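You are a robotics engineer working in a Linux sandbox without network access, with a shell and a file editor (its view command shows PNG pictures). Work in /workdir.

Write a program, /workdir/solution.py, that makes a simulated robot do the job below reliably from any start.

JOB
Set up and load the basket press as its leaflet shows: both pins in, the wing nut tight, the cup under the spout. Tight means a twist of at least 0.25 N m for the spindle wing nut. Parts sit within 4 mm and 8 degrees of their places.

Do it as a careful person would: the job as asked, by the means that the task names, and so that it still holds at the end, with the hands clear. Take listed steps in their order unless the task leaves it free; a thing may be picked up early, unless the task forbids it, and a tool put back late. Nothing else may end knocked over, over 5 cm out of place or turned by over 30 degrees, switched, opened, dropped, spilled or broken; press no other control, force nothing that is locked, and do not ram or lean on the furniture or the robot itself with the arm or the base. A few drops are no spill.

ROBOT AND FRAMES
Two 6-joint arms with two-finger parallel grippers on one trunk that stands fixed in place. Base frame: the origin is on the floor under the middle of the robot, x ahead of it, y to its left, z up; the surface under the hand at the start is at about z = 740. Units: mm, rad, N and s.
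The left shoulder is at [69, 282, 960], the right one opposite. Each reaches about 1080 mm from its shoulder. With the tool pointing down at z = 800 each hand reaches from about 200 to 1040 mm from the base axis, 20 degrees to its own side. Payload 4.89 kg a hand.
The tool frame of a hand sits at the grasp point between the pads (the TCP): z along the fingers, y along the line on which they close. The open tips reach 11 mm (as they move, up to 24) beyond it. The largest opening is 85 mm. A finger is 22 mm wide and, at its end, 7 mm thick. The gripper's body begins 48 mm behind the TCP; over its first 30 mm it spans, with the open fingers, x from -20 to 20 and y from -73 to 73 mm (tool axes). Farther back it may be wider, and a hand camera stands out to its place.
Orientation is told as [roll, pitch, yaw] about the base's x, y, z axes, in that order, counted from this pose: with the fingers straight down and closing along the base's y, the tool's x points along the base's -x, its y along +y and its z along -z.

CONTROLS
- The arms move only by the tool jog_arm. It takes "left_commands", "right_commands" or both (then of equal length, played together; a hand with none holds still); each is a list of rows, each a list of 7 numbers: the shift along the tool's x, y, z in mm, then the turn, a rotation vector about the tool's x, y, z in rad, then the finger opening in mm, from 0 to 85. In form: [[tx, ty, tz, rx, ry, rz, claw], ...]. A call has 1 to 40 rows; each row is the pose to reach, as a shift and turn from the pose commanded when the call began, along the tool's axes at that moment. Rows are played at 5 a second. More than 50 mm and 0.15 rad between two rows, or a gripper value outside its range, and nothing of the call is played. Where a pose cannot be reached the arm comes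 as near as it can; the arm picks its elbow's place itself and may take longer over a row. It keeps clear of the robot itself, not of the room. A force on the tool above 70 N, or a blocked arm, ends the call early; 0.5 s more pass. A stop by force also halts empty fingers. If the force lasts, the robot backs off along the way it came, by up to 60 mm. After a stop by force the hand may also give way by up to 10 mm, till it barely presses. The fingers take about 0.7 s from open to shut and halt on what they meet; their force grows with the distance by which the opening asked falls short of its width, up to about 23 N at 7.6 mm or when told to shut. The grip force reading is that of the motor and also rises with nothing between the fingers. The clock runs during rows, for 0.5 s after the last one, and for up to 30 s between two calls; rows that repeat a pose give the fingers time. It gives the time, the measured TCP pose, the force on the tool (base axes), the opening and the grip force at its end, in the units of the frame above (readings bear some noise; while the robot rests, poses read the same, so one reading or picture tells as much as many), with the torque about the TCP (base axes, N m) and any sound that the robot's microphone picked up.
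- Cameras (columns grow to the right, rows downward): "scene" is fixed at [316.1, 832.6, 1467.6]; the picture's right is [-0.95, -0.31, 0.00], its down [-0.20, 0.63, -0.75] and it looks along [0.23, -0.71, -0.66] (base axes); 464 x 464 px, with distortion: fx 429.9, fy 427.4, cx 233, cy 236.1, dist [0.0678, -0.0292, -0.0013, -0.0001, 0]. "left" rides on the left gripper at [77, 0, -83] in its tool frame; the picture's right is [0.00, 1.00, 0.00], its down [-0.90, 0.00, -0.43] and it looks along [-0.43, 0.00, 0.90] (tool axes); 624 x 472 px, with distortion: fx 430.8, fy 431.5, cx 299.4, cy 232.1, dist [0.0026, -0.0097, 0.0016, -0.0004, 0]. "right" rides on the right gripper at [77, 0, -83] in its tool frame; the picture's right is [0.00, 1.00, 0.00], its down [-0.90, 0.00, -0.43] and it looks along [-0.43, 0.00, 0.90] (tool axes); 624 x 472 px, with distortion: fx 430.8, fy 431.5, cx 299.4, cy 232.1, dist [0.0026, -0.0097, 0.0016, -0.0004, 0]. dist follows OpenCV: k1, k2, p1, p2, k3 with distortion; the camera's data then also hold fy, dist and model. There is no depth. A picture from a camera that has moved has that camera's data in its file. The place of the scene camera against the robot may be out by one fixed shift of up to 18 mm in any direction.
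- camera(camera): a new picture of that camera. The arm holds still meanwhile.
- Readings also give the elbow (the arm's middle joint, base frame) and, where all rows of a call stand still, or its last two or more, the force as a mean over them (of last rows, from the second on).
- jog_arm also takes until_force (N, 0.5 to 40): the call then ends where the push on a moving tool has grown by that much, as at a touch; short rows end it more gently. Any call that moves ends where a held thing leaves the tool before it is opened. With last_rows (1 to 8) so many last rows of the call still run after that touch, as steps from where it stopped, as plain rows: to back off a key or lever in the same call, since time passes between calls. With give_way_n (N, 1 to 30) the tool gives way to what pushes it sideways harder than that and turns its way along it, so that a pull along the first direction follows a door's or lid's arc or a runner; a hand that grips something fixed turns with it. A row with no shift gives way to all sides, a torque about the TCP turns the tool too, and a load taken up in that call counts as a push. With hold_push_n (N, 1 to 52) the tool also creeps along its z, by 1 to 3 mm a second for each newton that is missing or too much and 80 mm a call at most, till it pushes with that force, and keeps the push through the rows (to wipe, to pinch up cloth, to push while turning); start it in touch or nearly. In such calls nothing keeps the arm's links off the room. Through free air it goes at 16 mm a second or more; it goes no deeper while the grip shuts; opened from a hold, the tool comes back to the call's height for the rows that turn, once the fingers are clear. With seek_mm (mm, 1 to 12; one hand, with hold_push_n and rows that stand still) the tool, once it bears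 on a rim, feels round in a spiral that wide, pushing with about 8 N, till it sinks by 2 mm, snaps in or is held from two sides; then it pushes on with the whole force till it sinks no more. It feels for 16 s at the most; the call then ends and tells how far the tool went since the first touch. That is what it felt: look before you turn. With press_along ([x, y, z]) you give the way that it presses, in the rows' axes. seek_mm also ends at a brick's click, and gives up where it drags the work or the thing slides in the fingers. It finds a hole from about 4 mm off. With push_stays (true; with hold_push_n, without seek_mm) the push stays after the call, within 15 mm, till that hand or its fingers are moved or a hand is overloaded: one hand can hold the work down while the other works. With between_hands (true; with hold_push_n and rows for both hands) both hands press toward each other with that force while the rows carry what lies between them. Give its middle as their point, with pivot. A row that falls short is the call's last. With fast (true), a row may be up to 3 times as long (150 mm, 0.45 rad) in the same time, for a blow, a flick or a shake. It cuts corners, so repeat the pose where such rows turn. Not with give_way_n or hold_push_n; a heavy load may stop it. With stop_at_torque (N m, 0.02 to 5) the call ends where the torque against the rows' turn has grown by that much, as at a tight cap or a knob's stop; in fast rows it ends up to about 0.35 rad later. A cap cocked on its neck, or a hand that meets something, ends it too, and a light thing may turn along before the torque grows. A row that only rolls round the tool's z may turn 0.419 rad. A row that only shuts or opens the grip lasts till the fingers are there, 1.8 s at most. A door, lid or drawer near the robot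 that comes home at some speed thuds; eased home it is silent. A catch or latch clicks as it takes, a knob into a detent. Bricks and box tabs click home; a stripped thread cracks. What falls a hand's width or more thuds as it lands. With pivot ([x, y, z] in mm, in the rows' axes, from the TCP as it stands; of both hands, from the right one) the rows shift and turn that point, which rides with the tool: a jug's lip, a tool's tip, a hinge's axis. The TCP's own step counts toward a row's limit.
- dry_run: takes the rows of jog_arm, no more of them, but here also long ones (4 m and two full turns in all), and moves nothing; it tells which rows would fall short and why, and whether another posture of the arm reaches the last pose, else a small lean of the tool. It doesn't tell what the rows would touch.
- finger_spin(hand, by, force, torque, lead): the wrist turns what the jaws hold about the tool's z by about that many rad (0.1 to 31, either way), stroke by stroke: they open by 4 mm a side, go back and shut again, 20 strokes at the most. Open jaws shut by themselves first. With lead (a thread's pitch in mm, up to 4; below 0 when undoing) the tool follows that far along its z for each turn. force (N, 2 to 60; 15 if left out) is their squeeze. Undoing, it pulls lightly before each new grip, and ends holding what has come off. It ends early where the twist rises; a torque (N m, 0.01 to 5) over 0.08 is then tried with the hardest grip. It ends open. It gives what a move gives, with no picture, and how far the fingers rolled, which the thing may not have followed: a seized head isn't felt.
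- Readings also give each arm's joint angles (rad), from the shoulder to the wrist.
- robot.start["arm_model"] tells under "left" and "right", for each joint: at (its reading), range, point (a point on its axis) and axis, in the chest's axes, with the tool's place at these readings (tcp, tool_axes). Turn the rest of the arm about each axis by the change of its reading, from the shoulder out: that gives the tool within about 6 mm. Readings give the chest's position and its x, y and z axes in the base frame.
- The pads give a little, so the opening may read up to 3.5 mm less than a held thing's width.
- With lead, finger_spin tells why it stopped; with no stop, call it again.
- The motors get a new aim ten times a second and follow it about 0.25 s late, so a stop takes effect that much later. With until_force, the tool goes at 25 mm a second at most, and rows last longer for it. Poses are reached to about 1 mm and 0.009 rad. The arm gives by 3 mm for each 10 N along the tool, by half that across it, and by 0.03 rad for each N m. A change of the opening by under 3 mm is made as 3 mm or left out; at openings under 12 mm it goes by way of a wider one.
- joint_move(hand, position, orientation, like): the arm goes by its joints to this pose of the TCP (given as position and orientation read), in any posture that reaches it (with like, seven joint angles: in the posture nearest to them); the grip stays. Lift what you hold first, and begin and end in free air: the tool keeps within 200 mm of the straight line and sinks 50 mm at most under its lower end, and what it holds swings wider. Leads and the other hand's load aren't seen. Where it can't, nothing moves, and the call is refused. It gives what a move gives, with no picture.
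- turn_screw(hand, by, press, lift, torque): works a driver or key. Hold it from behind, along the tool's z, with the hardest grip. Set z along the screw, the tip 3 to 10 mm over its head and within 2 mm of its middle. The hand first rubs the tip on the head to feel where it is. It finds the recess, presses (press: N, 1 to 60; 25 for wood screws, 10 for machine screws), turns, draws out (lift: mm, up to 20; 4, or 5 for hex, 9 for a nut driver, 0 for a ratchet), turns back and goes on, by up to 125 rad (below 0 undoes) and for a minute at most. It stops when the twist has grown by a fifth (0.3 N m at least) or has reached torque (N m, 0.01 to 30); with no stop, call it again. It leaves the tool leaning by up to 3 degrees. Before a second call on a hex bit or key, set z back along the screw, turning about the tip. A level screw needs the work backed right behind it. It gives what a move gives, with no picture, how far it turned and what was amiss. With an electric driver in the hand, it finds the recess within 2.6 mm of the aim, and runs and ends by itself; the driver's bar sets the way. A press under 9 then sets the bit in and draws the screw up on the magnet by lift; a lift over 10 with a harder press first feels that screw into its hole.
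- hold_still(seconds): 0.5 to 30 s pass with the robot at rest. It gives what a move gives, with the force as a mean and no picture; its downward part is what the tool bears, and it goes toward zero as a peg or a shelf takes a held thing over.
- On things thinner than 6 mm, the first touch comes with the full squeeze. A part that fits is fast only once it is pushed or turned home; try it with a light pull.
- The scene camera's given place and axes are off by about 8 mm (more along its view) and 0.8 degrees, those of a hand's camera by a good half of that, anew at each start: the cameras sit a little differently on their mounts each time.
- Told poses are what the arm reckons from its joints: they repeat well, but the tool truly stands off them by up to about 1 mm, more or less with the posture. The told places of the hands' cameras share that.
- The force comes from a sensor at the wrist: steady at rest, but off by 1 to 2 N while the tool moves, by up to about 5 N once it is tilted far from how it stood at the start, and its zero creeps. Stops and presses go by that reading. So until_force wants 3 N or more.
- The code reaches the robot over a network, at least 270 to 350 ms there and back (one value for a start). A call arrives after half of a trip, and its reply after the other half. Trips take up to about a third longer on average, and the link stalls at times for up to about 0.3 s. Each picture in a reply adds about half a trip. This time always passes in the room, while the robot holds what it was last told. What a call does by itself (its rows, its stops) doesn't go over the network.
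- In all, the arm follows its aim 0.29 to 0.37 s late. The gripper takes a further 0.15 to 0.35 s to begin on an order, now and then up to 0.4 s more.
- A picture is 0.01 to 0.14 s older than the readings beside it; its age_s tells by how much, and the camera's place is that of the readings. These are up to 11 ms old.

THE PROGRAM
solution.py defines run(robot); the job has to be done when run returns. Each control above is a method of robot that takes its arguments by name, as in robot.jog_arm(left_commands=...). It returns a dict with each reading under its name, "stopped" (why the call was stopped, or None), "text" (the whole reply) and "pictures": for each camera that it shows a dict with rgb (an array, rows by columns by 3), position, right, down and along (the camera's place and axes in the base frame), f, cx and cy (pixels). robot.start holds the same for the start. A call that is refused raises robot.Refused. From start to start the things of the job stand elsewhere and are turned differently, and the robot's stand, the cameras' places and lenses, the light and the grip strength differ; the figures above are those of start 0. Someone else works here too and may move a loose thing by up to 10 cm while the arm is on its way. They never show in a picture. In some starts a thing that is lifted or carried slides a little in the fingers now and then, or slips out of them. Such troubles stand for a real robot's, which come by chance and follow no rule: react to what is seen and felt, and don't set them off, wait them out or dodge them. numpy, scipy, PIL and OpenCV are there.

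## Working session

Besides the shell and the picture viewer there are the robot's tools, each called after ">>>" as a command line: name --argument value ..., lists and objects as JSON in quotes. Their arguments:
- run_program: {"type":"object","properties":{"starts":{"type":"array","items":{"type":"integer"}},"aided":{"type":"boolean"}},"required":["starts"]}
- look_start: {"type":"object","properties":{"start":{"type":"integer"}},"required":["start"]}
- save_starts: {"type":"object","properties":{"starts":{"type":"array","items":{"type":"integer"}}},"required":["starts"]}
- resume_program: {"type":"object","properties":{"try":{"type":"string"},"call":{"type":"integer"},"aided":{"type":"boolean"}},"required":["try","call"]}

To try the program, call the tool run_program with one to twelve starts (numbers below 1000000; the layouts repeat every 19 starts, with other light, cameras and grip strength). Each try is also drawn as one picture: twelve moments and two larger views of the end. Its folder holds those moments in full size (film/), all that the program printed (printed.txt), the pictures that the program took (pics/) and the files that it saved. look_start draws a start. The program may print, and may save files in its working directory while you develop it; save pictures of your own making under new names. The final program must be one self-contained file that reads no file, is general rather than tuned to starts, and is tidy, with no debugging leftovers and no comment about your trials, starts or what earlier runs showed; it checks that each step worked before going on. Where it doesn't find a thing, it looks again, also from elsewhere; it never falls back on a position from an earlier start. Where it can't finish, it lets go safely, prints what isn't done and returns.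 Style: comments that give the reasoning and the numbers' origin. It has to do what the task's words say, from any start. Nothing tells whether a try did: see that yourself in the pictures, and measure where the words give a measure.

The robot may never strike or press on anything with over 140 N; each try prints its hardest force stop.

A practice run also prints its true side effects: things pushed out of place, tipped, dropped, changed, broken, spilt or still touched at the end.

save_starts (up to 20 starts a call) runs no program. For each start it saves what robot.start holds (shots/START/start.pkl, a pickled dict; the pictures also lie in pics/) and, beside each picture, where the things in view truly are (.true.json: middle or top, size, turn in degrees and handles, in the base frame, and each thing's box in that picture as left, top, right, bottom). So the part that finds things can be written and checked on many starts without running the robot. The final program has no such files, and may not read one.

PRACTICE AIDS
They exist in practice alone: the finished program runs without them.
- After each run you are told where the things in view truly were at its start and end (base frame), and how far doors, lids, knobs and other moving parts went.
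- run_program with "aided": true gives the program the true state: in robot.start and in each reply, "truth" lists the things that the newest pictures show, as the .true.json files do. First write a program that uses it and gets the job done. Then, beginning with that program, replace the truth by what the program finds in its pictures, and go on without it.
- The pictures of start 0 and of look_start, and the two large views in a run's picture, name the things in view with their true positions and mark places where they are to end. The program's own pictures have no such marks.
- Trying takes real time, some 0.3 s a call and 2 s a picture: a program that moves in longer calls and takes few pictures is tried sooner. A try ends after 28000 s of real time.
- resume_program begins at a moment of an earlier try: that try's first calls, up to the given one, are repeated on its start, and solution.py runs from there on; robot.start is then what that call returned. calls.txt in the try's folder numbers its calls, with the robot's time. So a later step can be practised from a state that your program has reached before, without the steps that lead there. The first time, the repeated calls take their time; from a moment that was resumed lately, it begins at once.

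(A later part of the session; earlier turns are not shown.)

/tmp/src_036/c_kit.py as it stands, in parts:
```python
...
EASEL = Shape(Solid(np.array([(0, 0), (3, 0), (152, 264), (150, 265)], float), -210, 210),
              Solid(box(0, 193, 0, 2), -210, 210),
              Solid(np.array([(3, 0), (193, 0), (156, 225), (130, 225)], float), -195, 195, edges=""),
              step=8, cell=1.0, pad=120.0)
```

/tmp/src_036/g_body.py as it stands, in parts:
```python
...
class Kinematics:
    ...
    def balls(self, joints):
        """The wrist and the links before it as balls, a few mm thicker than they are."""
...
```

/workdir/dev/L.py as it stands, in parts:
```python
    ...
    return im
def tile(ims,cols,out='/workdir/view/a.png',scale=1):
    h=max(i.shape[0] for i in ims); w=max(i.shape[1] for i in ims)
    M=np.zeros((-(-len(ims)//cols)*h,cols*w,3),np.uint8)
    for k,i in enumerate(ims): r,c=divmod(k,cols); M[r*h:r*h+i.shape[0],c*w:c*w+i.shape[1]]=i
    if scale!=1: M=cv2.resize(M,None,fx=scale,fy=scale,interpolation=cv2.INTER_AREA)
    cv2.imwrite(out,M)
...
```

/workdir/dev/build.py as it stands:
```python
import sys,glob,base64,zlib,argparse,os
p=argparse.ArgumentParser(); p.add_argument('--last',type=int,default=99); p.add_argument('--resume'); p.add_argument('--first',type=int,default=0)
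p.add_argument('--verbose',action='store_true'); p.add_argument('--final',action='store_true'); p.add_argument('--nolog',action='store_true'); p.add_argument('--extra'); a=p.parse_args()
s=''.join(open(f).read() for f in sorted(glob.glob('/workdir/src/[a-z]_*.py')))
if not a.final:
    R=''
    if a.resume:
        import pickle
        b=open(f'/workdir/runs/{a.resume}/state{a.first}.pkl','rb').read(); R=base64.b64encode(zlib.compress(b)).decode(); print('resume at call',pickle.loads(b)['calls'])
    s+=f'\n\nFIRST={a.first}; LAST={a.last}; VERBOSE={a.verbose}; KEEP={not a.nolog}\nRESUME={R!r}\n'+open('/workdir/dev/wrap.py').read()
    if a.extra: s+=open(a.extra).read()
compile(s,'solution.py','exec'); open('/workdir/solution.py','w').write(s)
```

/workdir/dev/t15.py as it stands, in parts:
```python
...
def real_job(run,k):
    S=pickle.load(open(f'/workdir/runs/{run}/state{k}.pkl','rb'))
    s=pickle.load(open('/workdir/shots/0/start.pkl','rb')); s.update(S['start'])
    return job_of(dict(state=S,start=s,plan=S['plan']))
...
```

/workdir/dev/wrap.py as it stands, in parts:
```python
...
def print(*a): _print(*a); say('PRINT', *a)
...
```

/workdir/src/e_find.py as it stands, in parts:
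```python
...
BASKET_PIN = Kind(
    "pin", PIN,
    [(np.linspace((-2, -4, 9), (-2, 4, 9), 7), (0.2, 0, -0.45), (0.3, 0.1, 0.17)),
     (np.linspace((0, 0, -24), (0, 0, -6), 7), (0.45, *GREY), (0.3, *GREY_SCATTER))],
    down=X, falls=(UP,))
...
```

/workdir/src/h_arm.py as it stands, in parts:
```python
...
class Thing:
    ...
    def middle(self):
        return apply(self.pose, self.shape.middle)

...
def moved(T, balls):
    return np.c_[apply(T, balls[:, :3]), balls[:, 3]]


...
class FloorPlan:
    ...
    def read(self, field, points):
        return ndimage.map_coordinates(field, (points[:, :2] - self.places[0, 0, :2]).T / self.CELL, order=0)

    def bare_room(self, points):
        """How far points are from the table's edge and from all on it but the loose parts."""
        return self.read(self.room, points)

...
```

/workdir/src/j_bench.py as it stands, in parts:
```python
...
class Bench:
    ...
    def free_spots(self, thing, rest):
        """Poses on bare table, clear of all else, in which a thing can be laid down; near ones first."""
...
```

```bash
cd /workdir; sed -n 330,548p src/k_job.py
```

```text
            deep = thing.pose[2, 3] < world.table + RIM - 3
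            arm.line(shifted(arm.aim, (tool_at(world.press.pose, 0) - arm.aim)[:3, 3] * (1, 1, 0) + 2 * UP), step=3)
            arm.line(tool_at(world.press.pose, above), step=15)
            if place.drop:  # stopped at the rim it has met the wall, and farther down its twin
                variant = variant @ flat(x=1.0 if deep else -0.8)
        else:
            raise Surprise(world.press.middle, f"the {place.name} does not go into its place")
        if place.thread:
            self.start_thread(arm)
        tool, thing.place, place.thing = arm.aim, place, thing
        self.let_go(arm, max(60, world.table + place.above + 22 - arm.tool[2, 3]))
        if not place.thread:
            thing.pose = world.press.pose @ variant
        return tool

    def seat(self, arm, place, beside, tool):
        """The last few mm; tells whether the held thing got to its place."""
        if place.drop:
            return not arm.line(tool, step=3, until_force=5)
        if place.entry.any():
            if arm.line(shifted(beside, 4 * UP), step=2, until_force=5):
                return False
            arm.line(shifted(tool, 4 * UP), step=2, until_force=5)
            tool = shifted(tool, (arm.aim - tool)[:3, 3] * (1, 1, 0))
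        if place.kind is BASKET_PIN:
            return self.thread_pin(arm, tool)
        return self.touch_down(arm, tool, 7 if place.mouth == SPINDLE_TOP else 4) < 4.5

    def thread_pin(self, arm, tool):
        """Lower the held pin through both lugs into the post; tells whether it went in.

        The point goes into each lug's hole where that is seen, and draws the lug along to the next.
        """
        post, path = (tool @ arm.hold)[:3, 3], []
        for half, depths in ((self.places[1], (-4, 6)), (self.places[0], (6, 13.5))):
            holes = apply(half.thing.pose, [(0, -POST_Y, 0), (0, POST_Y, 0)])
            aside = min((holes - post) * (1, 1, 0), key=np.linalg.norm)
            path += [shifted(tool, aside + (PIN_SHAFT - depth) * UP) for depth in depths]
        path = [arm.aim, *path, shifted(tool, (PIN_SHAFT - 13.5) * UP), shifted(tool, -8 * UP)]
        rows = [T for A, B in zip(path, path[1:]) for T in steps(A, B, 1.5)]
        # The post begins 15 mm down. A pin that is 5 mm into it finds the rest of its way alone;
        # one that meets nothing at all has missed the lugs.
        return bool(arm.send(rows, until_force=7)) and arm.tool[2, 3] - tool[2, 3] < PIN_SHAFT - 20

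    def measure(self, place, views):
        """Fit the part in a place against the press; returns its pose in the press's frame."""
        world, thing = self.world, place.thing
        press = self.see_press(views)
        guesses = [thing.pose]
        if place.thread:  # the nut's wings may point anywhere
            guesses = [thing.pose @ flat(yaw=turn) for turn in np.arange(10) * np.pi / 10]
        if place.drop:  # it has fallen anyhow, and shadows in the basket can pass for its outline
            guesses = [thing.pose @ flat(x, yaw=turn) for x in (-1.5, 1.5) for turn in (-0.05, 0, 0.05)]
        close, wide = (max((fit(thing.shape, T, views, spread, world.bulk([thing])) for T in guesses),
                           key=lambda pair: pair[1])
                       for spread in ((1.5, 1.5, 0.5, 0.005, 0.005, 0.04), (4, 4, 4, 0.08, 0.08, 0.15)))
        T, support = wide if wide[1] > close[1] + (0.2 if place.drop else 0.05) else close
        if support < SEEN or place.kind is BASKET_PIN and not shows_brass(T, views):
            raise Lost(thing, f"the {place.name} is not seen in its place")
        thing.pose = world.press.pose @ inv(press) @ T
        return inv(press) @ T

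    def sits(self, place, views):
        """Whether a part sits well in its place; a doubt is settled by views from other sides."""
        # The job allows 4 mm and 0.14 rad. The halves have to be closer, for the lugs to meet.
        limits = (2.5, 0.03) if place.kind in HALVES else (4.0, 0.12) if place.drop else (3.0, 0.1)
        with contextlib.suppress(Lost):
            if np.less(place.error(self.measure(place, views)), limits).all():
                return True
        views = views + self.look_at(place.thing.middle, 230, 2)
        return np.less(place.error(self.measure(place, views)), limits).all()

    # ---- the wing nut
    def start_thread(self, arm):
        """Turn the held nut onto the first thread under a light push, so that it stays."""
        axis = self.world.press.pose
        turns = [axis @ flat(yaw=-turn) @ inv(axis) @ arm.aim for turn in np.linspace(0, FIRST_TURN, 12)[1:]]
        arm.send(turns, hold_push_n=4, press_along=arm.downward())

    def tighten(self, place):
        """Run the nut down and pull it tight; returns views of it."""
        nut = place.thing
        wrenches = [Wrench(arm, nut) for arm in sorted(self.arms, key=lambda arm: gap(arm.tool, nut.pose)[0])]
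        wrench = max((wrench for wrench in wrenches if wrench.top), key=lambda wrench: wrench.top, default=None)
        if wrench is None:
            raise Stuck("there is no room to turn the wing nut")
        tight = False
        for _ in range(4):
            views = self.visit(wrench.arm, wrench.tool_at(wrench.top, 0))
            if tight:
                return views
            seen = self.measure(place, views)
            if np.hypot(*seen[:2, 3]) > 3.5 or tilt_of(seen) > 0.12:
                raise Trouble("the wing nut is not square on the spindle")
            tight = wrench.screw_down(seen)
        raise Stuck("the wing nut does not come tight")

    # ---- the bags and the boards, which have to be dropped
    def aim_beside_twin(self, place, again):
        """Aim a bag or board 1 mm clear of the spindle, and 3 mm clear of its twin as that lies."""
        outward, turn = 1.0, 0.0
        for twin in self.places:
            if twin.kind is place.kind and twin.thing and twin is not place:
                if again:  # the twin may be what was in the way
                    with contextlib.suppress(Lost):
                        self.measure(twin, self.look_at(twin.thing.middle, 230, 2))
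                        self.settle(twin)
                off = inv(self.world.press.pose @ twin.pose) @ twin.thing.pose
                # Right in their places the two leave 2 mm between them, and 3.4 mm to the wall.
                outward, turn = np.clip(1 - off[0, 3], 1, 2), np.clip(yaw_of(off), -0.06, 0.06)
        place.variants = [place.pose @ flat(x=12, yaw=turn) @ flat(x=outward - 12)]

    def settle(self, place):
        """Slide and turn a dropped part to within about half of what the job allows."""
        thing, goal = place.thing, self.world.press.pose @ place.pose
        for _ in range(3):
            miss, turn = (apply(goal, thing.shape.middle) - thing.middle)[:2], yaw_of(inv(thing.pose) @ goal)
            if np.linalg.norm(miss) < 2.2 and abs(turn) < 0.08:
                return
            # It turns about the spindle, and so the better the farther out it is pushed. Between 30 mm from
            # the spindle and the edge of its top, the hand may find room.
            options, top = [], thing.shape.corners[thing.shape.corners[:, 2] == thing.shape.high[2]]
            for reach in np.linspace(30, top[:, 0].max() - 6, 3):
                spot, end = (apply(T, (reach, 0, thing.shape.high[2])) for T in (thing.pose, goal))
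                way = (end - spot) * (1, 1, 0)
                motion = shifted(about(spot, turn * UP), way + 1.5 * unit(way))  # arm and rubber give by 1.5 mm
                options += [(strain(arm, T) + 2 * slant_of(T) + 2 * (50 - reach) * abs(turn), (arm, T, motion),
                             functools.partial(touching_cost, arm, thing, T, [motion]))
                            for T in fingertips([spot]) for arm in self.arms]
            touch = cheapest(options)[1]
            if touch is None:
                return
            arm, tool, motion = touch
            self.park(arm.other)
            start = thing.pose
            self.slide(arm, thing, tool, motion)
            thing.pose = between(start, thing.pose, 0.5)  # it may have followed or not
            place.done = self.sits(place, self.look_round(arm, thing.middle, 230, 1, (-0.2, 0.2)))

    # ---- the whole
    def bring(self, thing, arm, grasp, target, place):
        self.take(arm, thing, grasp)
        if place.kind is HALF_MOON:  # held off its middle, a board lands 1 mm toward the fingers
            place.variants = [T @ flat(y=-np.sign(grasp.tool[1, 3])) for T in place.variants]
        self.world.failed.append(grasp)
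        tool = self.set_in(arm, place, target)
        self.world.failed.pop()
        if not place.thread:
            views = self.visit(arm, tool @ flat(z=-HOVER - 20)) or self.look_at(thing.middle, 230, 1)
            place.done = self.sits(place, views)

    def attempt(self, place, again):
        """One try at a step of the leaflet; tells whether the step is over."""
        stays = place.drop or place.thread  # such a part cannot be taken out again
        for thing in self.world.things:
            loose = thing.kind is place.kind and not (thing.place or place.thing)
            if loose and np.less(place.error(inv(self.world.press.pose) @ thing.pose), (20, 0.5)).all():
                thing.place, place.thing = place, thing  # it has fallen into its place
                place.done = self.sits(place, self.look_at(thing.middle, 230, 2)) and not place.thread
        if not (place.done or stays and place.thing):
            if place.drop:
                self.aim_beside_twin(place, again)
            method, thing, details = self.choose(place)
            method(thing, *details)
        if place.drop and place.thing:
            self.settle(place)
        if place.thread and place.thing:
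            place.done = self.sits(place, self.tighten(place))
        return place.done or stays and place.thing

    def fill(self, place):
        """Do a step of the leaflet, and try it anew as long as something goes amiss."""
        doubts = []  # points round which the table may have changed
        self.world.failed.clear()
        for tries in range(20):
            try:
                for arm in self.arms:
                    if arm.held:
                        self.put_aside(arm)
                while doubts:
                    self.review(doubts.pop())
                if self.attempt(place, tries > 0):
                    return
            except Trouble as trouble:
                print(f"{place.name}: {trouble}")
                if isinstance(trouble, Surprise):
                    doubts.append(trouble.point)
                if isinstance(trouble, Lost):
                    self.world.things.remove(trouble.thing)
                    if trouble.thing.place:
                        trouble.thing.place.thing, trouble.thing.place.done = None, False
        raise Stuck(f"the {place.name} did not get into its place")

    def withdraw(self):
        """Set down what is still held, put the easels back, and take both hands away."""
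        for arm in self.arms:
            with contextlib.suppress(Trouble):
                if arm.held:
                    self.put_aside(arm)
        for easel, home in 3 * list(self.homes.items()):
            with contextlib.suppress(Trouble):
                if gap(easel.pose, home)[0] > 12 and not any(arm.held for arm in self.arms):
                    self.slide_easel(easel, home)
        for arm in self.arms:
            with contextlib.suppress(Trouble):
                self.park(arm)


def run(robot):
    job = Job(robot)
    try:
        job.survey()
        for place in job.places:
            job.fill(place)
    except (Stuck, Trouble, robot.Refused) as reason:
        print(f"Stopped: {reason}")
    job.withdraw()
    undone = [place.name for place in job.places if not place.done]
    print("Not done: " + ", ".join(undone) if undone else "The press is set up and loaded.")
```

```bash
cd /workdir; cat /tmp/n2.py; echo ------; cat /tmp/n3.py; echo -----; cat dev/t15.py; echo ----; cat dev/t14.py; for r in runs/*start78 runs/*start97 runs/*start116 runs/037_start211; do echo == $r; grep -v "\] fit\|\] find\|\] climb\|see_again" $r/trace.txt | grep -i "pin" | cut -c1-200 | head -20; done
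```

```text
_s=open("/workdir/dev/t15.py").read(); exec(_s[:_s.rindex("if __na"+"me__")])
job=real_job('037_start211',3); w=job.world
for t in w.things: print(t.kind.name if t.kind else 'E' if t.shape is EASEL else 'P', t.middle.round(), round(np.degrees(yaw_of(t.pose@inv(EASEL_REST if t.shape is EASEL else np.eye(4))))), t.place and t.place.name)
t=[t for t in w.things if t.kind is BASKET_PIN and not t.place][0]; place=job.places[3]
pl=Plans(job.arms,t,place,job.free_spots(t,t.kind.rest))
t0=time.time(); print('takings',len(pl.takings),'givings',len(pl.givings),[(round(c,2),a.side,round(np.degrees(slant_of(g.tool)))) for c,a,g in pl.givings[:8]],'spots',len(pl.spots),time.time()-t0)
print([(round(c,2),a.side,round(np.degrees(slant_of(g.tool)))) for c,a,g in pl.takings[:8]])
for way in (Plans.direct,Plans.way_round):
    t0=time.time(); print(way.__name__,way(pl)[0],time.time()-t0)
print(np.unique(np.array([T[:2,3] for T in pl.spots]).round(-1),axis=0))
------
_s=open("/workdir/dev/t15.py").read(); exec(_s[:_s.rindex("if __na"+"me__")])
job=real_job('037_start211',3); w=job.world
t=[t for t in w.things if t.kind is BASKET_PIN and not t.place][0]; place=job.places[3]
world=w; thing=t; rest=t.kind.rest
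centred=shifted(rest, -apply(rest, thing.shape.middle) * (1, 1, 0))
reach = np.linalg.norm(apply(centred, thing.shape.corners)[:, :2], axis=1).max()
places = world.floor_plan.places[::10, ::10].reshape(-1, 3)
places = places[world.floor_plan.bare_room(places) > max(reach, 40)]
middle = np.array([520, 0, world.table])
order = np.argsort(np.linalg.norm(places - middle, axis=1) + 0.3 * np.linalg.norm(places - thing.middle, axis=1))
clear=[p for p in places[order] if world.clearance(np.array([(*p + 20 * UP, reach)]), [thing]) > 35]
print(len(clear))
pl=Plans(job.arms,t,place,[]); pl.takings; pl.givings
firsts = [entry for entry in pl.takings if slant_of(t.kind.rest @ entry[2].tool) < 1.0]
for k,p in enumerate(clear[:60]):
    t0=time.time(); out=[]
    for yaw in np.arange(8)*np.pi/4:
        T=flat(*p,yaw)@centred; o=pl.onward_cost(T,pl.givings)
        g=cheapest((cost, 1, functools.partial(giving_cost, arm, t, grasp, T)) for cost, arm, grasp in firsts)[0] if o<np.inf else np.nan
        out.append(f'{o:.1f}/{g:.1f}' if o<np.inf else '-')
    print(k,p[:2],out,'%.1fs'%(time.time()-t0))
-----
# planning for parts that have come to rest against something
_s=open("/workdir/dev/t14.py").read(); exec(_s[:_s.rindex("if __na"+"me__")])
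def real_job(run,k):
    S=pickle.load(open(f'/workdir/runs/{run}/state{k}.pkl','rb'))
    s=pickle.load(open('/workdir/shots/0/start.pkl','rb')); s.update(S['start'])
    return job_of(dict(state=S,start=s,plan=S['plan']))
RUNS=sorted(os.path.basename(os.path.dirname(f)) for f in glob.glob('/workdir/runs/026_*/state8.pkl'))
def case(seed):
    rng=np.random.default_rng(seed); k=rng.choice([2,2,2,2,4,6,8,8,10,11,12,12,0]); 
    while not os.path.exists(f'/workdir/runs/{(run:=rng.choice(RUNS))}/state{k}.pkl'): pass
    job=real_job(run,k); w=job.world; K=job.places[k].kind
    t=next(t for t in w.things if t.kind is K and not t.place); w.things.remove(t); balls=t.balls()
    for _ in range(1000):
        rest=K.rests[0 if rng.random()<.6 else rng.integers(len(K.rests))].pose
        p=t.middle+(w.press.middle-t.middle)*rng.random()+rng.normal(size=3)*50
        T=flat(p[0],p[1],w.table,rng.uniform(0,7))@rest; way=level(rng.uniform(0,7))
        if w.clearance(moved(T,balls))<5: continue
        for _ in range(60):
            c=w.clearance(moved(T,balls))
            if c<.6: break
            T=shifted(T,way*min(c,5))
        if c<.6 and w.floor_plan.bare_room(apply(T,K.shape.middle)[None])[0]>=0 and T[0,3]>220:
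            near=min(w.things,key=lambda o:o.shape.distance(apply(inv(o.pose)@T,balls[:,:3])).min())
            return job,K,T,f"{run} {K.name} at {apply(T,K.shape.middle).round()} {'up' if K.upright(T) else 'fallen'} by {near.kind.name if near.kind else 'easel' if near.shape is EASEL else 'press'}"
if __name__=='__main__':
    for seed in eval(sys.argv[1]):
        t0=time.time(); job,K,T,text=case(seed); print(seed,text,':',plan_line(job,K,T),'(%.0fs)'%(time.time()-t0),flush=True)
----
# planning for the recorded drop cases
exec(open('/workdir/dev/cases.py').read())
F='/workdir/dev/found.pkl'
def found():
    if os.path.exists(F): return pickle.load(open(F,'rb'))
    out=[]; plans={}
    for n,c in enumerate(load_cases()):
        K=c['K']; bulk=[(t.shape,t.pose) for t in c['things'] if t.margin<10]
        q,T=Hunt(K,c['C'],c['table'],bulk).identify(pose(c['mid']-K.shape.middle),c['C'])
        if c['run'] not in plans:
            plans[c['run']]=Chart(c['survey'],*AREA,c['table'],[b for b in bulk if b[0] is EASEL]).bare([Thing(KINDS[k].shape,U) for k,U,i in c['first']])
            start=pickle.load(open(f"/workdir/runs/{c['run']}/log.pkl",'rb'))[0]
        out.append(dict(n=n,kind=KINDS.index(K),T=T,q=q,state=c['state'],plan=plans[c['run']],start=start,err=np.linalg.norm(apply(T,K.shape.middle)-c['mid'])))
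    pickle.dump(out,open(F,'wb')); return out
def job_of(f):
    S=f['state']; r=_R(); r.start=f['start']; job=Job(r); w=job.world; w.table=S['table']; w.unseen=0; w.things=[]
    for kk,T,m,p in S['things']:
        if m>10: continue
        t=Thing(PRESS if kk=='P' else EASEL if kk=='E' else KINDS[kk].shape,T,None if isinstance(kk,str) else KINDS[kk],m)
        if p is not None: t.place=job.places[p]; job.places[p].thing=t; t.place.done=True
        w.things.append(t)
    w.press=w.things[0]; w.floor_plan=plan_from(f['plan'],w.things)
    for a,(l,mount) in zip(job.arms,S['lens']): vars(a.lens).update(l); a.mount=mount
    return job
def plan_line(job,K,T):
    w=job.world; pl=next(p for p in job.places if p.kind is K)
    for t in w.things:
        if t.kind is K: t.kind=None
    t=Thing(K.shape,T,K); w.things.append(t); line=''
    if pl.drop: job.aim_beside_twin(pl,False)
    for k in range(4):
        try: m,t,d=job.choose(pl)
        except Trouble: return line+'STUCK'
        line+=f'{m.__name__} '
        if m==job.make_way: line+=f'{(d[1]-d[0].pose)[:3,3].round()} > '; d[0].pose=d[1]; continue
        if m==job.drag: line+=f'{d[2][:3,3].round()} > '; t.pose=d[2]@t.pose; continue
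        line+=f'{d[0].side[0]} w{d[1].width} c{d[1].cost+taking_cost(d[0],t,d[1]):.1f} lean {np.degrees(slant_of(t.pose@d[1].tool)):.0f} '
        if m!=job.move_over: return line
        t.pose=d[2]; line+='> '
    return line
if __name__=='__main__':
    args=sys.argv[1:]; part=None
    if args and args[0] in('e','o'): part=int(args.pop(0)=='o')
    for f in found():
        if args and str(f['n']) not in args or part is not None and f['n']%2!=part: continue
        t0=time.time(); K=KINDS[f['kind']]
        print(f['n'],K.name,'err %.1f'%f['err'],apply(f['T'],K.shape.middle).round(),'tilt',round(np.degrees(tilt_of(f['T']))),plan_line(job_of(f),K,f['T']),'(%.0fs)'%(time.time()-t0),flush=True)
== runs/018_start78
== runs/020_start78
[108 323s] ===== 2 first pin real 559s
[108 323s] choose first pin: bring at [908. 145. 747.] left w14 cost 0.33 lean 27 G [-21.52 0. 16.07] [153.48 0. 94.05] (0.6s)
[125 375s] thread_pin True left -2.8 force [0.9 0. 1.8] (0.0s)
[125 375s] seat first pin True (0.0s)
[129 381s] measure first pin [-0.13 -0.41 -0.15] [ 0.02 -0. 60.03] err 0.4mm 0.0deg ERR [-1.4 -0.1 -1.1] TRUE [766.0, 17.0, 860.0] yaw -29.0 tilt 0 (0.2s)
[129 381s] sits first pin True (0.2s)
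[130 382s] ===== 3 second pin real 604s
[130 382s] choose second pin: move_over at [799. 295. 747.] left w14 cost 0.00 lean 0 G [-19.22 0. 10. ] [127.28 0. 127.28] (4.3s)
[145 432s] choose second pin: bring at [490. 220. 747.] right w14 cost 0.53 lean 34 G [-21.15 0. 17.79] [158.93 0. 84.5 ] (0.3s)
[163 485s] thread_pin False left 23.7 force [-0.4 0.8 -0.4] (0.0s)
[163 485s] seat second pin False (0.0s)
[171 503s] thread_pin False left 17.4 force [-0.9 1. -2.5] (0.0s)
[171 503s] seat second pin False (0.0s)
[179 523s] thread_pin True left 1.9 force [-0.8 1.3 0.1] (0.0s)
[179 523s] seat second pin True (0.0s)
[183 529s] measure second pin [-1.59 -2.03 0.22] [ 0.12 -0.03 -59.99] err 2.6mm 0.1deg ERR [ 16.9 89.5 112.2] TRUE [749.0, -225.0, 747.0] yaw 23.0 tilt 90 (0.2s)
[183 529s] sits second pin True (0.2s)
== runs/024_start78
== runs/026_start97
[90 271s] ===== 2 first pin real 568s
[90 271s] choose first pin: bring at [908. 145. 747.] left w14 cost 0.18 lean 20 G [-21.49 0. 14.33] [147.45 0. 103.24] (0.5s)
[107 326s] thread_pin True left 3.6 force [ 0.3 1.1 -0.3] (0.0s)
[107 326s] seat first pin True (0.0s)
[111 332s] measure first pin [ 0.43 0.32 -0.01] [ 0. -0.02 119.98] err 0.5mm 0.0deg (0.2s)
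[111 332s] sits first pin True (0.2s)
[112 334s] ===== 3 second pin real 631s
[112 334s] choose second pin: move_over at [798. 294. 747.] left w14 cost 0.00 lean 0 G [-19.22 0. 10. ] [127.28 0. 127.28] (3.7s)
[128 387s] choose second pin: bring at [490. 220. 747.] right w14 cost 0.33 lean 27 G [-21.52 0. 16.07] [153.48 0. 94.05] (0.3s)
[133 407s] PRINT second pin: the pin needs another grasp
[133 407s] choose second pin: bring at [490. 223. 747.] right w14 cost 0.53 lean 31 G [-21.15 0. 17.79] [158.93 0. 84.5 ] (0.3s)
[149 453s] thread_pin True left -1.2 force [ 2.3 -1.6 -0.2] (0.0s)
[149 453s] seat second pin True (0.0s)
[153 459s] measure second pin [-0.23 -0.33 -0.09] [ 0.01 -0.01 -60.03] err 0.4mm 0.0deg (0.2s)
[153 459s] sits second pin True (0.2s)
== runs/035_start116
[90 275s] ===== 2 first pin real 545s
[90 275s] choose first pin: bring at [907. 145. 747.] left w14 cost 0.33 lean 27 G [-21.52 0. 16.07] [153.48 0. 94.05] (0.7s)
[107 329s] thread_pin True left 0.4 force [ 0.6 -1.9 0.5] (0.0s)
[107 329s] seat first pin True (0.0s)
[111 335s] measure first pin [ 0.22 -0.3 -0.05] [ 0.01 -0.01 120. ] err 0.4mm 0.0deg ERR [-0.6 0.7 -1.1] TRUE [765.0, 17.0, 860.0] yaw 31.0 tilt 0 (0.2s)
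[111 335s] sits first pin True (0.2s)
[112 337s] ===== 3 second pin real 609s
[112 337s] choose second pin: move_over at [797. 295. 747.] left w14 cost 0.00 lean 0 G [-19.22 0. 10. ] [ 0. 90. 0.] (3.9s)
[127 377s] choose second pin: bring at [530. 240. 747.] right w14 cost 0.18 lean 20 G [-21.49 0. 14.33] [147.45 0. 103.24] (0.3s)
[132 396s] PRINT second pin: the pin needs another grasp
[132 396s] choose second pin: move_over at [530. 237. 746.] left w14 cost 0.00 lean 2 G [-19.22 0. 10. ] [ 0. 90. 0.] (7.4s)
[148 445s] choose second pin: move_over at [530. 240. 747.] right w14 cost 0.18 lean 20 G [-21.49 0. 14.33] [ 0. 110. 0.] (6.0s)
[164 497s] choose second pin: bring at [ 730. -240. 747.] right w14 cost 0.33 lean 27 G [-21.52 0. 16.07] [153.48 0. 94.05] (0.3s)
[180 543s] thread_pin True left 0.6 force [ 0.7 -2.8 0.9] (0.0s)
[180 543s] seat second pin True (0.0s)
[184 550s] measure second pin [ 0.18 -0.45 -0.03] [ 0. -0.01 -119.98] err 0.5mm 0.0deg ERR [-0.4 -0.2 -1. ] TRUE [765.0, -136.0, 860.0] yaw 158.0 tilt 0 (0.2s)
[184 550s] sits second pin True (0.2s)
== runs/037_start211
[90 259s] ===== 2 first pin real 613s
[90 259s] choose first pin: bring at [907. 145. 747.] left w14 cost 0.33 lean 27 G [-21.52 0. 16.07] [153.48 0. 94.05] (0.7s)
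[107 312s] thread_pin True left 1.0 force [4.1 0.7 3.1] (0.0s)
[107 312s] seat first pin True (0.0s)
[111 318s] measure first pin [-0.21 0.32 -0.01] [ 0.01 0. 60.03] err 0.4mm 0.0deg ERR [-0.5 -0.2 -1.1] TRUE [765.0, 17.0, 860.0] yaw -31.0 tilt 0 (0.2s)
[111 318s] sits first pin True (0.2s)
[112 320s] ===== 3 second pin real 673s
[112 320s] choose second pin: drag at [798. 295. 747.] left [40. 0. 0.] [0. 0. 0.] (9.0s)
[138 417s] identify pin q 0.47 [813.82 285.61 746.69] tilt 90 (4.1s)
[138 417s] examine pin [813.49 285.91 749.51] missing 0 last [817.83 279.45 746.69] [ 44.38 81.84 -44.38] ERR [-1.2 0.6 -0.3] TRUE [815.0, 285.0, 747.0] yaw -149.0 tilt 90 (5.7s)
[138 417s] choose second pin: drag at [814. 286. 747.] left [40. 0. 0.] [0. 0. 0.] (9.3s)
[164 520s] identify pin q 0.52 [836.48 277.46 745.19] tilt 87 (3.7s)
[164 520s] examine pin [835.78 276.94 748. ] missing 0 last [840.09 271.07 746.61] [ 45.35 77.73 -48.16] ERR [-0.5 0.5 -0.8] TRUE [837.0, 277.0, 747.0] yaw -147.0 tilt 90 (5.2s)
[164 520s] choose second pin: drag at [836. 277. 746.] left [40. 0. 0.] [0. 0. 0.] (7.0s)
[190 611s] identify pin q 0.51 [857.52 266.76 746.69] tilt 90 (3.7s)
[190 611s] examine pin [856.83 265.59 748.15] missing 0 last [861.31 260.46 746.69] [ 45.96 81.23 -45.96] ERR [-0.5 0.8 -0.3] TRUE [858.0, 266.0, 747.0] yaw 33.0 tilt 90 (5.5s)
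[190 611s] choose second pin: drag at [858. 267. 747.] left [20. 34.64 0. ] [0. 0. 0.] (7.3s)
[216 704s] identify pin q 0.49 [857.1 283.67 746.69] tilt 90 (4.2s)
[216 704s] examine pin [857.52 283.23 747.38] missing 0 last [861.32 277.65 746.69] [ 42.87 82.4 -42.87] ERR [-1.9 0.7 -0.3] TRUE [859.0, 283.0, 747.0] yaw -146.0 tilt 90 (6.2s)
[216 704s] choose second pin: drag at [857. 284. 747.] left [-34.64 20. 0. ] [0. 0. 0.] (7.6s)
```

```bash
cd /workdir; python dev/build.py --last 7 >/dev/null; cat > /tmp/n4.py <<'E'
_s=open("/workdir/dev/t15.py").read(); exec(_s[:_s.rindex("if __na"+"me__")])
ims=[]
for run in ('037_start211','035_start116'):
    job=real_job(run,3); w=job.world
    P=w.floor_plan.places; R=w.floor_plan.bare_room(P.reshape(-1,3)).reshape(P.shape[:2])
    im=np.clip(R*3,0,255).astype(np.uint8); im=cv2.cvtColor(im,cv2.COLOR_GRAY2BGR); im[R>40]=(80,200,80)
    print(P.shape,P[0,0],P[-1,-1],P[1,0])
    t=[t for t in w.things if t.kind is BASKET_PIN and not t.place][0]
    def px(p):
        i=np.unravel_index(np.linalg.norm(P[...,:2]-p[:2],axis=-1).argmin(),P.shape[:2]); return int(i[1]),int(i[0])
    for T in job.free_spots(t,t.kind.rest): cv2.circle(im,px(T[:3,3]),2,(0,0,255),-1)
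    for th in w.things:
        for b in moved(th.pose,th.balls())[::7]: cv2.circle(im,px(b),1,(255,128,0),-1)
        print(th.kind.name if th.kind else 'E' if th.shape is EASEL else 'P', th.middle.round())
    ims.append(im[::-1,::-1])
cv2.imwrite('/workdir/view/a.png',np.vstack(ims))
E
python /tmp/n4.py; sed -n 1,128p src/g_body.py
```

```text
(283, 500, 3) [  170.   -1000.     739.79] [1298.    996.    739.79] [  174.   -1000.     739.79]
P [791. -60. 838.]
E [829. 559. 873.]
E [539. -58. 873.]
E [ 526. -851.  873.]
silver-hooped half [789. -60. 841.]
black-hooped half [738. -61. 841.]
mash bag [ 964. -405.  766.]
mash bag [ 886. -267.  766.]
half-moon board [1045.   39.  747.]
half-moon board [ 978. -188.  747.]
thrust plate [1029.  178.  751.]
wing nut [597. 311. 751.]
cup [ 754. -425.  761.]
pin [798. 295. 747.]
pin [764.  17. 859.]
pin block [684. 255. 751.]
press block [779. 185. 752.]
press block [729.  85. 752.]
(283, 500, 3) [  170.   -1000.     739.83] [1298.    996.    739.83] [  174.   -1000.     739.83]
P [792. -60. 838.]
E [829. 559. 873.]
E [539. -58. 873.]
E [ 526. -852.  873.]
silver-hooped half [792. -59. 841.]
black-hooped half [739. -60. 841.]
mash bag [ 965. -405.  766.]
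mash bag [ 886. -267.  766.]
half-moon board [1046.   39.  747.]
half-moon board [ 979. -187.  747.]
thrust plate [1029.  179.  751.]
wing nut [597. 312. 751.]
cup [ 755. -425.  761.]
pin [797. 295. 747.]
pin [764.  18. 859.]
pin block [684. 255. 751.]
press block [779. 185. 753.]
press block [730.  85. 753.]
# --------------------------------------------------------------------------------------
# The robot's body: gripper outline (measured from pictures of one hand) and arm geometry.
# --------------------------------------------------------------------------------------
WIDE = 85.0
FINGER = Shape(Solid(box(-11.5, 11.5, 0, 7.5), -38, 0.5, edges=""),
               Solid(box(-11.5, 11.5, 7, 14), -38, -5, edges=""),
               Solid(box(-16, 16, -2, 34), -58, -34, edges=""))


def tip_reach(opening):
    """How far the fingertips stand past the TCP: they swing on a 57 mm link, from 11 to 24.7."""
    return np.sqrt(57.15 ** 2 - (opening / 2 - 5.2) ** 2) - 32.4


def finger_poses(opening):
    return [flat(yaw=turn) @ pose((0, opening / 2, tip_reach(opening))) for turn in (0, np.pi)]


def beads(a, b, radius, spacing=None):
    """Balls (x, y, z, radius) that fill the rod from a to b."""
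    a, b = np.array(a, float), np.array(b, float)
    count = int(np.linalg.norm(b - a) / (spacing or 0.7 * radius)) + 2
    return np.c_[np.linspace(a, b, count), np.full(count, float(radius))]


@functools.lru_cache(maxsize=None)
def gripper_balls(opening):
    """The gripper as balls in the tool's frame; the radii hold a margin, none at the pads."""
    y, tip = opening / 2, tip_reach(opening)
    knuckle = (66 - 0.08 * (WIDE - opening), -88 + 0.27 * (WIDE - opening))
    side = [beads((x, y + dy, tip), (x, y + dy, tip - 37), 0, 5)
            for x in (-11, -5.5, 0, 5.5, 11) for dy in (0, 7)]
    side += [beads((x, y + 13, tip - 7), (x, y + 13, tip - 37), 0.5, 6) for x in (-8, 0, 8)]
    for x in (-1, 1):
        side += [beads((7 * x, y + 7, tip - 44), (7 * x, y + 25, tip - 48), 8.5),
                 beads((7 * x, y + 25, tip - 48), (7 * x, *knuckle), 8.5),
                 beads((8 * x, y + 7, tip - 44), (13 * x, 13, -77), 8.5)]
    side += [beads((0, 6, -66), (0, 26, -84), 19)]
    side = np.vstack(side)
    return np.vstack([side, side * (1, -1, 1, 1), beads((0, 0, -125), (0, 0, -200), 44),
                      beads((-36, 0, -100), (-36, 0, -110), 26), beads((45, 0, -118), (82, 0, -100), 22)])


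class Kinematics:
    """A six-joint arm with an offset wrist, in the posture it starts in (elbow up)."""

    def __init__(self, model, chest, outward):
        points = apply(chest, model["point"])
        self.base, self.outward = points[0], outward
        self.limits = np.array(model["range"], float)[[0, 1, 3, 4, 5, 6]]
        self.shoulder_in = np.linalg.norm(points[1] - points[0])
        self.wrist_in = np.linalg.norm(points[5] - points[4])
        self.forearm = np.linalg.norm(points[4] - points[3])
        across = unit(points[0] - points[1])
        self.elbow_in = (points[0] - points[3]) @ across
        self.upper_arm = np.linalg.norm(np.cross(points[3] - points[1], across))
        axis = chest[:3, :3] @ np.array(model["axis"][5], float)
        tcp = apply(chest, model["tcp"])
        self.wrist_link = abs((points[6] - points[5]) @ axis)
        self.tool_length = np.linalg.norm(np.cross(tcp - points[5], axis))

    def _frame(self, heading):
        return np.array([np.cos(heading), np.sin(heading), 0]), np.array([-np.sin(heading), np.cos(heading), 0])

    def solve(self, T, slack=0.05):
        """Joint angles for a tool pose, or None if it lies out of reach or near a joint's end."""
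        axis = T[:3, 2]
        wrist = T[:3, 3] - self.tool_length * axis - self.base
        offset, distance = self.elbow_in + self.wrist_in, np.hypot(wrist[0], wrist[1])
        if distance < 1.5 * offset:
            return None
        heading = np.arctan2(wrist[1], wrist[0]) + self.outward * np.arcsin(offset / distance)
        ahead, left = self._frame(heading)
        swing = np.arccos(np.clip(-self.outward * axis @ left, -1, 1))
        # Pointing inward the wrist is singular; folded outward, the hand meets the forearm at 2.6.
        if not 0.4 + slack < swing < 2.45 - slack:
            return None
        link = unit(np.cross(axis, left))
        forward, rise = (wrist - self.wrist_link * link) @ ahead, (wrist - self.wrist_link * link)[2]
        bend = (forward ** 2 + rise ** 2 - self.upper_arm ** 2 - self.forearm ** 2) / (2 * self.upper_arm * self.forearm)
        if not -1 < bend < np.cos(0.2 + slack):  # an arm almost straight follows badly
            return None
        elbow = np.arccos(bend)
        shoulder = np.arctan2(forward, rise) - np.arctan2(self.forearm * np.sin(elbow),
                                                          self.upper_arm + self.forearm * bend)
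        pitch = np.arctan2(-link[2], link @ ahead)
        roll = np.arctan2(np.cross(-link, T[:3, 0]) @ axis, -link @ T[:3, 0])
        joints = np.array([-self.outward * heading, shoulder, elbow, shoulder + elbow - pitch, swing,
                           -self.outward * roll])
        inside = (joints > self.limits[:, 0] + slack) & (joints < self.limits[:, 1] - slack)
        return joints if inside.all() else None

    def chain(self, joints):
        """Elbow, the three wrist points, the sideways direction and the tool's pose."""
        ahead, left = self._frame(-self.outward * joints[0])
        inward = -self.outward * left
        shoulder, fore, pitch = joints[1], joints[1] + joints[2], joints[1] + joints[2] - joints[3]
        elbow = self.base + self.elbow_in * inward + self.upper_arm * (np.sin(shoulder) * ahead + np.cos(shoulder) * UP)
        first = elbow + self.forearm * (np.sin(fore) * ahead + np.cos(fore) * UP)
        second = first + self.wrist_in * inward
        link = np.cos(pitch) * ahead - np.sin(pitch) * UP
        third = second + self.wrist_link * link
        axis = np.sin(joints[4]) * np.cross(left, link) + np.cos(joints[4]) * inward
        T = np.eye(4)
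        T[:3] = np.c_[-link, np.cross(link, axis), axis, third + self.tool_length * axis]
        return elbow, first, second, third, inward, T @ flat(yaw=-self.outward * joints[5])

    def tool(self, joints):
        return self.chain(joints)[-1]

    def screws(self, joints):
        """How each joint shifts and turns the hand, per rad: one column a joint, in the base frame."""
        back = inv(self.tool(joints))
        return np.transpose([twist_of(self.tool(joints + step) @ back) for step in 1e-4 * np.eye(6)]) / 1e-4

    def balls(self, joints):
        """The wrist and the links before it as balls, a few mm thicker than they are."""
        elbow, first, second, third, inward, T = self.chain(joints)
        link, axis, fore = unit(third - second), T[:3, 2], unit(first - elbow)
        upper, shoulder = elbow + (self.shoulder_in - self.elbow_in) * inward, self.base + self.shoulder_in * inward
        wrist = [beads(first, second, 50), beads(second - 20 * link, third, 50),
                 beads(third - 20 * axis, third + 40 * axis, 48)]
        links = [beads(elbow, first, 54, spacing=15), np.array([(*first - 20 * inward, 49), (*first + 30 * fore, 45)]),
                 beads(elbow, upper + 10 * inward, 67, spacing=25), beads(upper, shoulder, 66, spacing=30),
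                 beads(shoulder, self.base, 75), beads(self.base, self.base - 160 * UP, 80)]
        return np.vstack(wrist), np.vstack(links)
```

View /workdir/view/a.png

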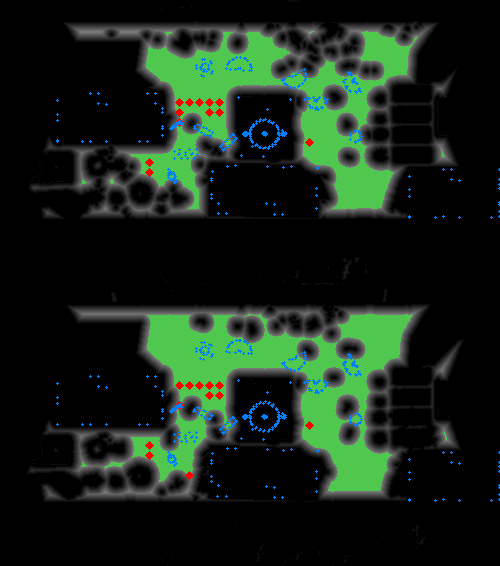

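```bash
cd /workdir; grep -n "class FloorPlan" -A45 src/*.py | cut -d- -f3- | cut -c1-170; grep -n "def bare" -B2 -A25 src/e_find.py | head -90; python /tmp/n3.py 2>&1 | head -64
```

```text
src/h_arm.py:57:class FloorPlan:
    """Where the table is bare, apart from the known things on it."""
    CELL = 4.0

    def __init__(self, chart, things):
        self.places, bare = chart.grid(self.CELL), chart.bare(self.CELL)
        for thing in things:
            if thing.kind:  # a part will go, with its shadow and what it hides
                bare |= np.linalg.norm((self.places - thing.middle)[..., :2], axis=2) < thing.shape.radius + 12
        self.room, foreign = self.distances(~bare), ndimage.median_filter(~bare, 5)
        for thing in things:
            if not thing.kind:
                feet = apply(inv(thing.pose), self.places[foreign])
                foreign[foreign] = thing.shape.distance(feet) > 50
        self.broad = self.distances(self.distances(~foreign) > 35) - 35

    def distances(self, cells):
        """How far each place is from the marked cells, and from the plan's border."""
        return ndimage.distance_transform_edt(np.pad(~cells, 1))[1:-1, 1:-1] * self.CELL

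    def read(self, field, points):
        return ndimage.map_coordinates(field, (points[:, :2] - self.places[0, 0, :2]).T / self.CELL, order=0)

    def bare_room(self, points):
        """How far points are from the table's edge and from all on it but the loose parts."""
        return self.read(self.room, points)

    def broad_room(self, points):
        """How far points are from unknown things that are over 70 mm wide."""
        return self.read(self.broad, points)


class World:
    def __init__(self, table):
        self.table = table
        self.unseen = TALLEST  # the height of what may stand on the table without being known
        self.things, self.press = [], None
        self.floor_plan = None
        self.failed, self.fixed = [], []  # the grasps that did not work, and the easels that did not slide
        self.slack, self.leeway = 0.12, 0.0  # rad kept from the joints' ends; mm added to each clearance

    @contextlib.contextmanager
    def lenient(self, leeway):
        """Use up the reserve that plans keep, so that a part's slight slide does not undo one."""
        before, self.slack, self.leeway = (self.slack, self.leeway), 0.05, leeway
        try:
237-                   key=lambda pair: pair[1] * covered([pair[0] @ inv(EASEL_REST)])[0])[0]
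238-
239:    def bare(self, cell):
240-        """Per cell, whether most views show plain wood there."""
241-        odd, plain = 0, 0
242-        for view, (colour, seen) in zip(self.views, self.laid_out(cell, 0)):
243-            tints = tint(colour) - view.lens.wood
244-            slope = np.hypot(*np.gradient(tints[..., 0]))
245-            strange = (np.abs(tints[..., 1:]).max(2) > 0.09) | (slope > 0.1)
246-            odd, plain = odd + seen * strange, plain + seen * ~strange
247-        return plain > odd
248-
249-
250-def overlaps(shape, T, others):
251-    """Whether a good part of the shape would lie in one of the (shape, pose) pairs, or the reverse."""
252-    def sunk(distances):
253-        return (distances < -1.5).mean() > 0.1 or (distances < 2).mean() > 0.5
254-
255-    return any(sunk(a.distance(apply(D, b.points[::5])))
256-               for other, U in others
257-               if np.linalg.norm(apply(T, shape.middle) - apply(U, other.middle)) < shape.radius + other.radius
258-               for a, b, D in ((shape, other, inv(T) @ U), (other, shape, inv(U) @ T)))
259-
260-
261-def learn_wood(views, table):
262-    """Note each camera's tint of the table, which fills most of what it sees."""
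263-    spots = np.array([(x, y, table) for x in range(400, 900, 10) for y in range(-450, 450, 10)])
264-    for lens in {view.lens for view in views}:
88
0 [850. 120.] ['-', '-', '-', '-', '-', '-', '-', '-'] 0.1s
1 [810. 280.] ['-', '-', '-', '-', '-', '-', '-', '-'] 0.0s
2 [850. 160.] ['-', '-', '-', '-', '-', '-', '-', '-'] 0.1s
3 [890. 120.] ['-', '-', '-', '-', '-', '-', '-', '-'] 0.0s
4 [850. 280.] ['-', '-', '-', '-', '-', '-', '-', '-'] 0.0s
5 [890. 160.] ['-', '-', '-', '-', '-', '-', '-', '-'] 0.0s
6 [890. 200.] ['-', '-', '-', '-', '-', '-', '-', '-'] 0.0s
7 [890. 240.] ['-', '-', '-', '-', '-', '-', '-', '-'] 0.0s
8 [610. 400.] ['-', '-', '-', '-', '-', '-', '-', '-'] 0.0s
9 [650. 400.] ['-', '-', '-', '-', '-', '-', '-', '-'] 0.0s
10 [ 730. -240.] ['14.2/inf', '3.3/inf', '-', '-', '-', '3.3/inf', '3.2/inf', '3.2/inf'] 0.5s
11 [890. 280.] ['-', '-', '-', '-', '-', '-', '-', '-'] 0.0s
12 [930. 120.] ['-', '-', '-', '-', '-', '-', '-', '-'] 0.0s
13 [930. 160.] ['-', '-', '-', '-', '-', '-', '-', '-'] 0.0s
14 [930. 200.] ['-', '-', '-', '-', '-', '-', '-', '-'] 0.0s
15 [ 770. -240.] ['16.6/inf', '4.9/inf', '-', '5.3/inf', '-', '3.2/inf', '3.2/inf', '3.2/inf'] 0.5s
16 [930. 240.] ['-', '-', '-', '-', '-', '-', '-', '-'] 0.0s
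17 [ 730. -280.] ['14.2/inf', '3.3/inf', '14.2/inf', '-', '-', '3.2/inf', '3.2/inf', '3.3/inf'] 0.5s
18 [930. 280.] ['-', '-', '-', '-', '-', '-', '-', '-'] 0.0s
19 [ 770. -280.] ['16.6/inf', '3.3/inf', '16.6/inf', '3.2/inf', '-', '3.2/inf', '3.2/inf', '3.3/inf'] 0.5s
20 [ 690. -320.] ['11.6/inf', '3.2/inf', '3.2/inf', '-', '-', '3.2/inf', '3.2/inf', '3.3/inf'] 0.5s
21 [ 730. -320.] ['11.6/inf', '3.2/inf', '3.2/inf', '-', '-', '3.2/inf', '3.2/inf', '3.3/inf'] 0.4s
22 [ 570. -360.] ['7.6/inf', '-', '-', '-', '3.2/inf', '3.2/inf', '3.2/inf', '3.4/inf'] 0.6s
23 [ 530. -360.] ['7.6/inf', '-', '-', '-', '3.2/inf', '3.2/inf', '3.2/inf', '3.5/inf'] 0.7s
24 [ 610. -360.] ['7.6/inf', '3.2/inf', '-', '-', '3.2/inf', '3.2/inf', '3.2/inf', '3.4/inf'] 0.6s
25 [ 490. -360.] ['7.6/inf', '-', '-', '-', '3.2/inf', '3.2/inf', '3.2/inf', '3.5/inf'] 0.9s
26 [970. 280.] ['-', '-', '-', '-', '-', '-', '-', '-'] 0.0s
27 [ 770. -320.] ['14.2/inf', '3.2/inf', '3.2/inf', '3.2/inf', '3.3/inf', '3.2/inf', '3.2/inf', '3.3/inf'] 0.4s
28 [ 810. -320.] ['16.6/inf', '3.2/inf', '3.2/inf', '3.2/inf', '3.2/inf', '3.2/inf', '3.2/inf', '3.3/inf'] 0.3s
29 [ 570. -400.] ['7.6/inf', '3.2/inf', '-', '4.9/inf', '3.2/inf', '3.2/inf', '3.2/inf', '3.5/inf'] 0.6s
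30 [ 530. -400.] ['7.6/inf', '8.7/inf', '-', '3.2/inf', '3.2/inf', '3.2/inf', '3.2/inf', '3.5/inf'] 0.7s
31 [1010.  -80.] ['-', '-', '-', '-', '-', '3.3/inf', '-', '-'] 0.0s
32 [ 610. -400.] ['9.0/inf', '3.2/inf', '-', '-', '3.2/inf', '3.2/inf', '3.2/inf', '3.5/inf'] 0.3s
33 [1010.  280.] ['-', '-', '-', '-', '-', '-', '-', '-'] 0.0s
34 [ 490. -400.] ['7.6/inf', '-', '-', '3.2/inf', '3.2/inf', '3.2/inf', '3.2/inf', '3.5/inf'] 0.8s
35 [1010.  320.] ['-', '-', '-', '-', '-', '-', '-', '-'] 0.0s
36 [1050.  -80.] ['-', '-', '-', '-', '-', '-', '-', '-'] 0.0s
37 [ 570. -440.] ['3.7/inf', '3.2/inf', '4.7/inf', '3.2/inf', '3.2/inf', '3.2/inf', '3.2/inf', '3.6/inf'] 0.5s
38 [1010.  360.] ['-', '-', '-', '-', '-', '-', '-', '-'] 0.0s
39 [ 530. -440.] ['3.7/inf', '3.2/inf', '16.7/inf', '3.2/inf', '3.2/inf', '3.2/inf', '3.2/inf', '3.6/inf'] 0.6s
40 [1050.  280.] ['-', '-', '-', '-', '-', '-', '-', '-'] 0.0s
41 [ 610. -440.] ['3.7/inf', '3.2/inf', '5.7/inf', '3.2/inf', '3.2/inf', '3.2/inf', '3.2/inf', '-'] 0.4s
42 [ 490. -440.] ['3.7/inf', '3.2/inf', '4.3/inf', '3.2/inf', '3.2/inf', '3.2/inf', '3.2/inf', '3.6/inf'] 0.8s
43 [ 650. -440.] ['9.9/inf', '3.2/inf', '3.2/inf', '3.2/inf', '3.2/inf', '3.2/inf', '-', '-'] 0.3s
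44 [ 850. -360.] ['-', '3.2/inf', '3.9/inf', '3.2/inf', '3.2/inf', '3.2/inf', '3.2/inf', '3.4/inf'] 0.3s
45 [1050.  320.] ['-', '-', '-', '-', '-', '-', '-', '-'] 0.0s
46 [1090.  -80.] ['-', '-', '-', '-', '-', '-', '-', '-'] 0.0s
47 [1050.  360.] ['-', '-', '-', '-', '-', '-', '-', '-'] 0.0s
48 [ 570. -480.] ['3.6/inf', '3.2/inf', '3.2/inf', '3.2/inf', '3.2/inf', '3.2/inf', '-', '6.6/inf'] 0.4s
49 [ 530. -480.] ['3.6/inf', '3.2/inf', '3.2/inf', '3.2/inf', '3.2/inf', '3.2/inf', '16.6/inf', '3.6/inf'] 0.5s
50 [ 610. -480.] ['3.7/inf', '3.2/inf', '3.2/inf', '3.2/inf', '3.2/inf', '3.2/inf', '16.6/inf', '-'] 0.3s
51 [ 850. -400.] ['-', '3.2/inf', '3.2/inf', '3.2/inf', '3.2/inf', '3.2/inf', '3.2/inf', '3.4/inf'] 0.2s
52 [ 490. -480.] ['3.6/inf', '3.2/inf', '3.2/inf', '3.2/inf', '3.2/inf', '3.2/inf', '14.2/inf', '3.7/inf'] 0.6s
53 [1090. -120.] ['-', '-', '-', '-', '-', '-', '-', '-'] 0.0s
54 [1090.  320.] ['-', '-', '-', '-', '-', '-', '-', '-'] 0.0s
55 [1130.    0.] ['-', '-', '-', '-', '-', '-', '-', '-'] 0.0s
56 [1050.  400.] ['-', '-', '-', '-', '-', '-', '-', '-'] 0.0s
57 [1130.  -40.] ['-', '-', '-', '-', '-', '-', '-', '-'] 0.0s
58 [1090. -160.] ['-', '-', '-', '-', '-', '-', '-', '-'] 0.0s
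59 [1090.  360.] ['-', '-', '-', '-', '-', '-', '-', '-'] 0.0s
```

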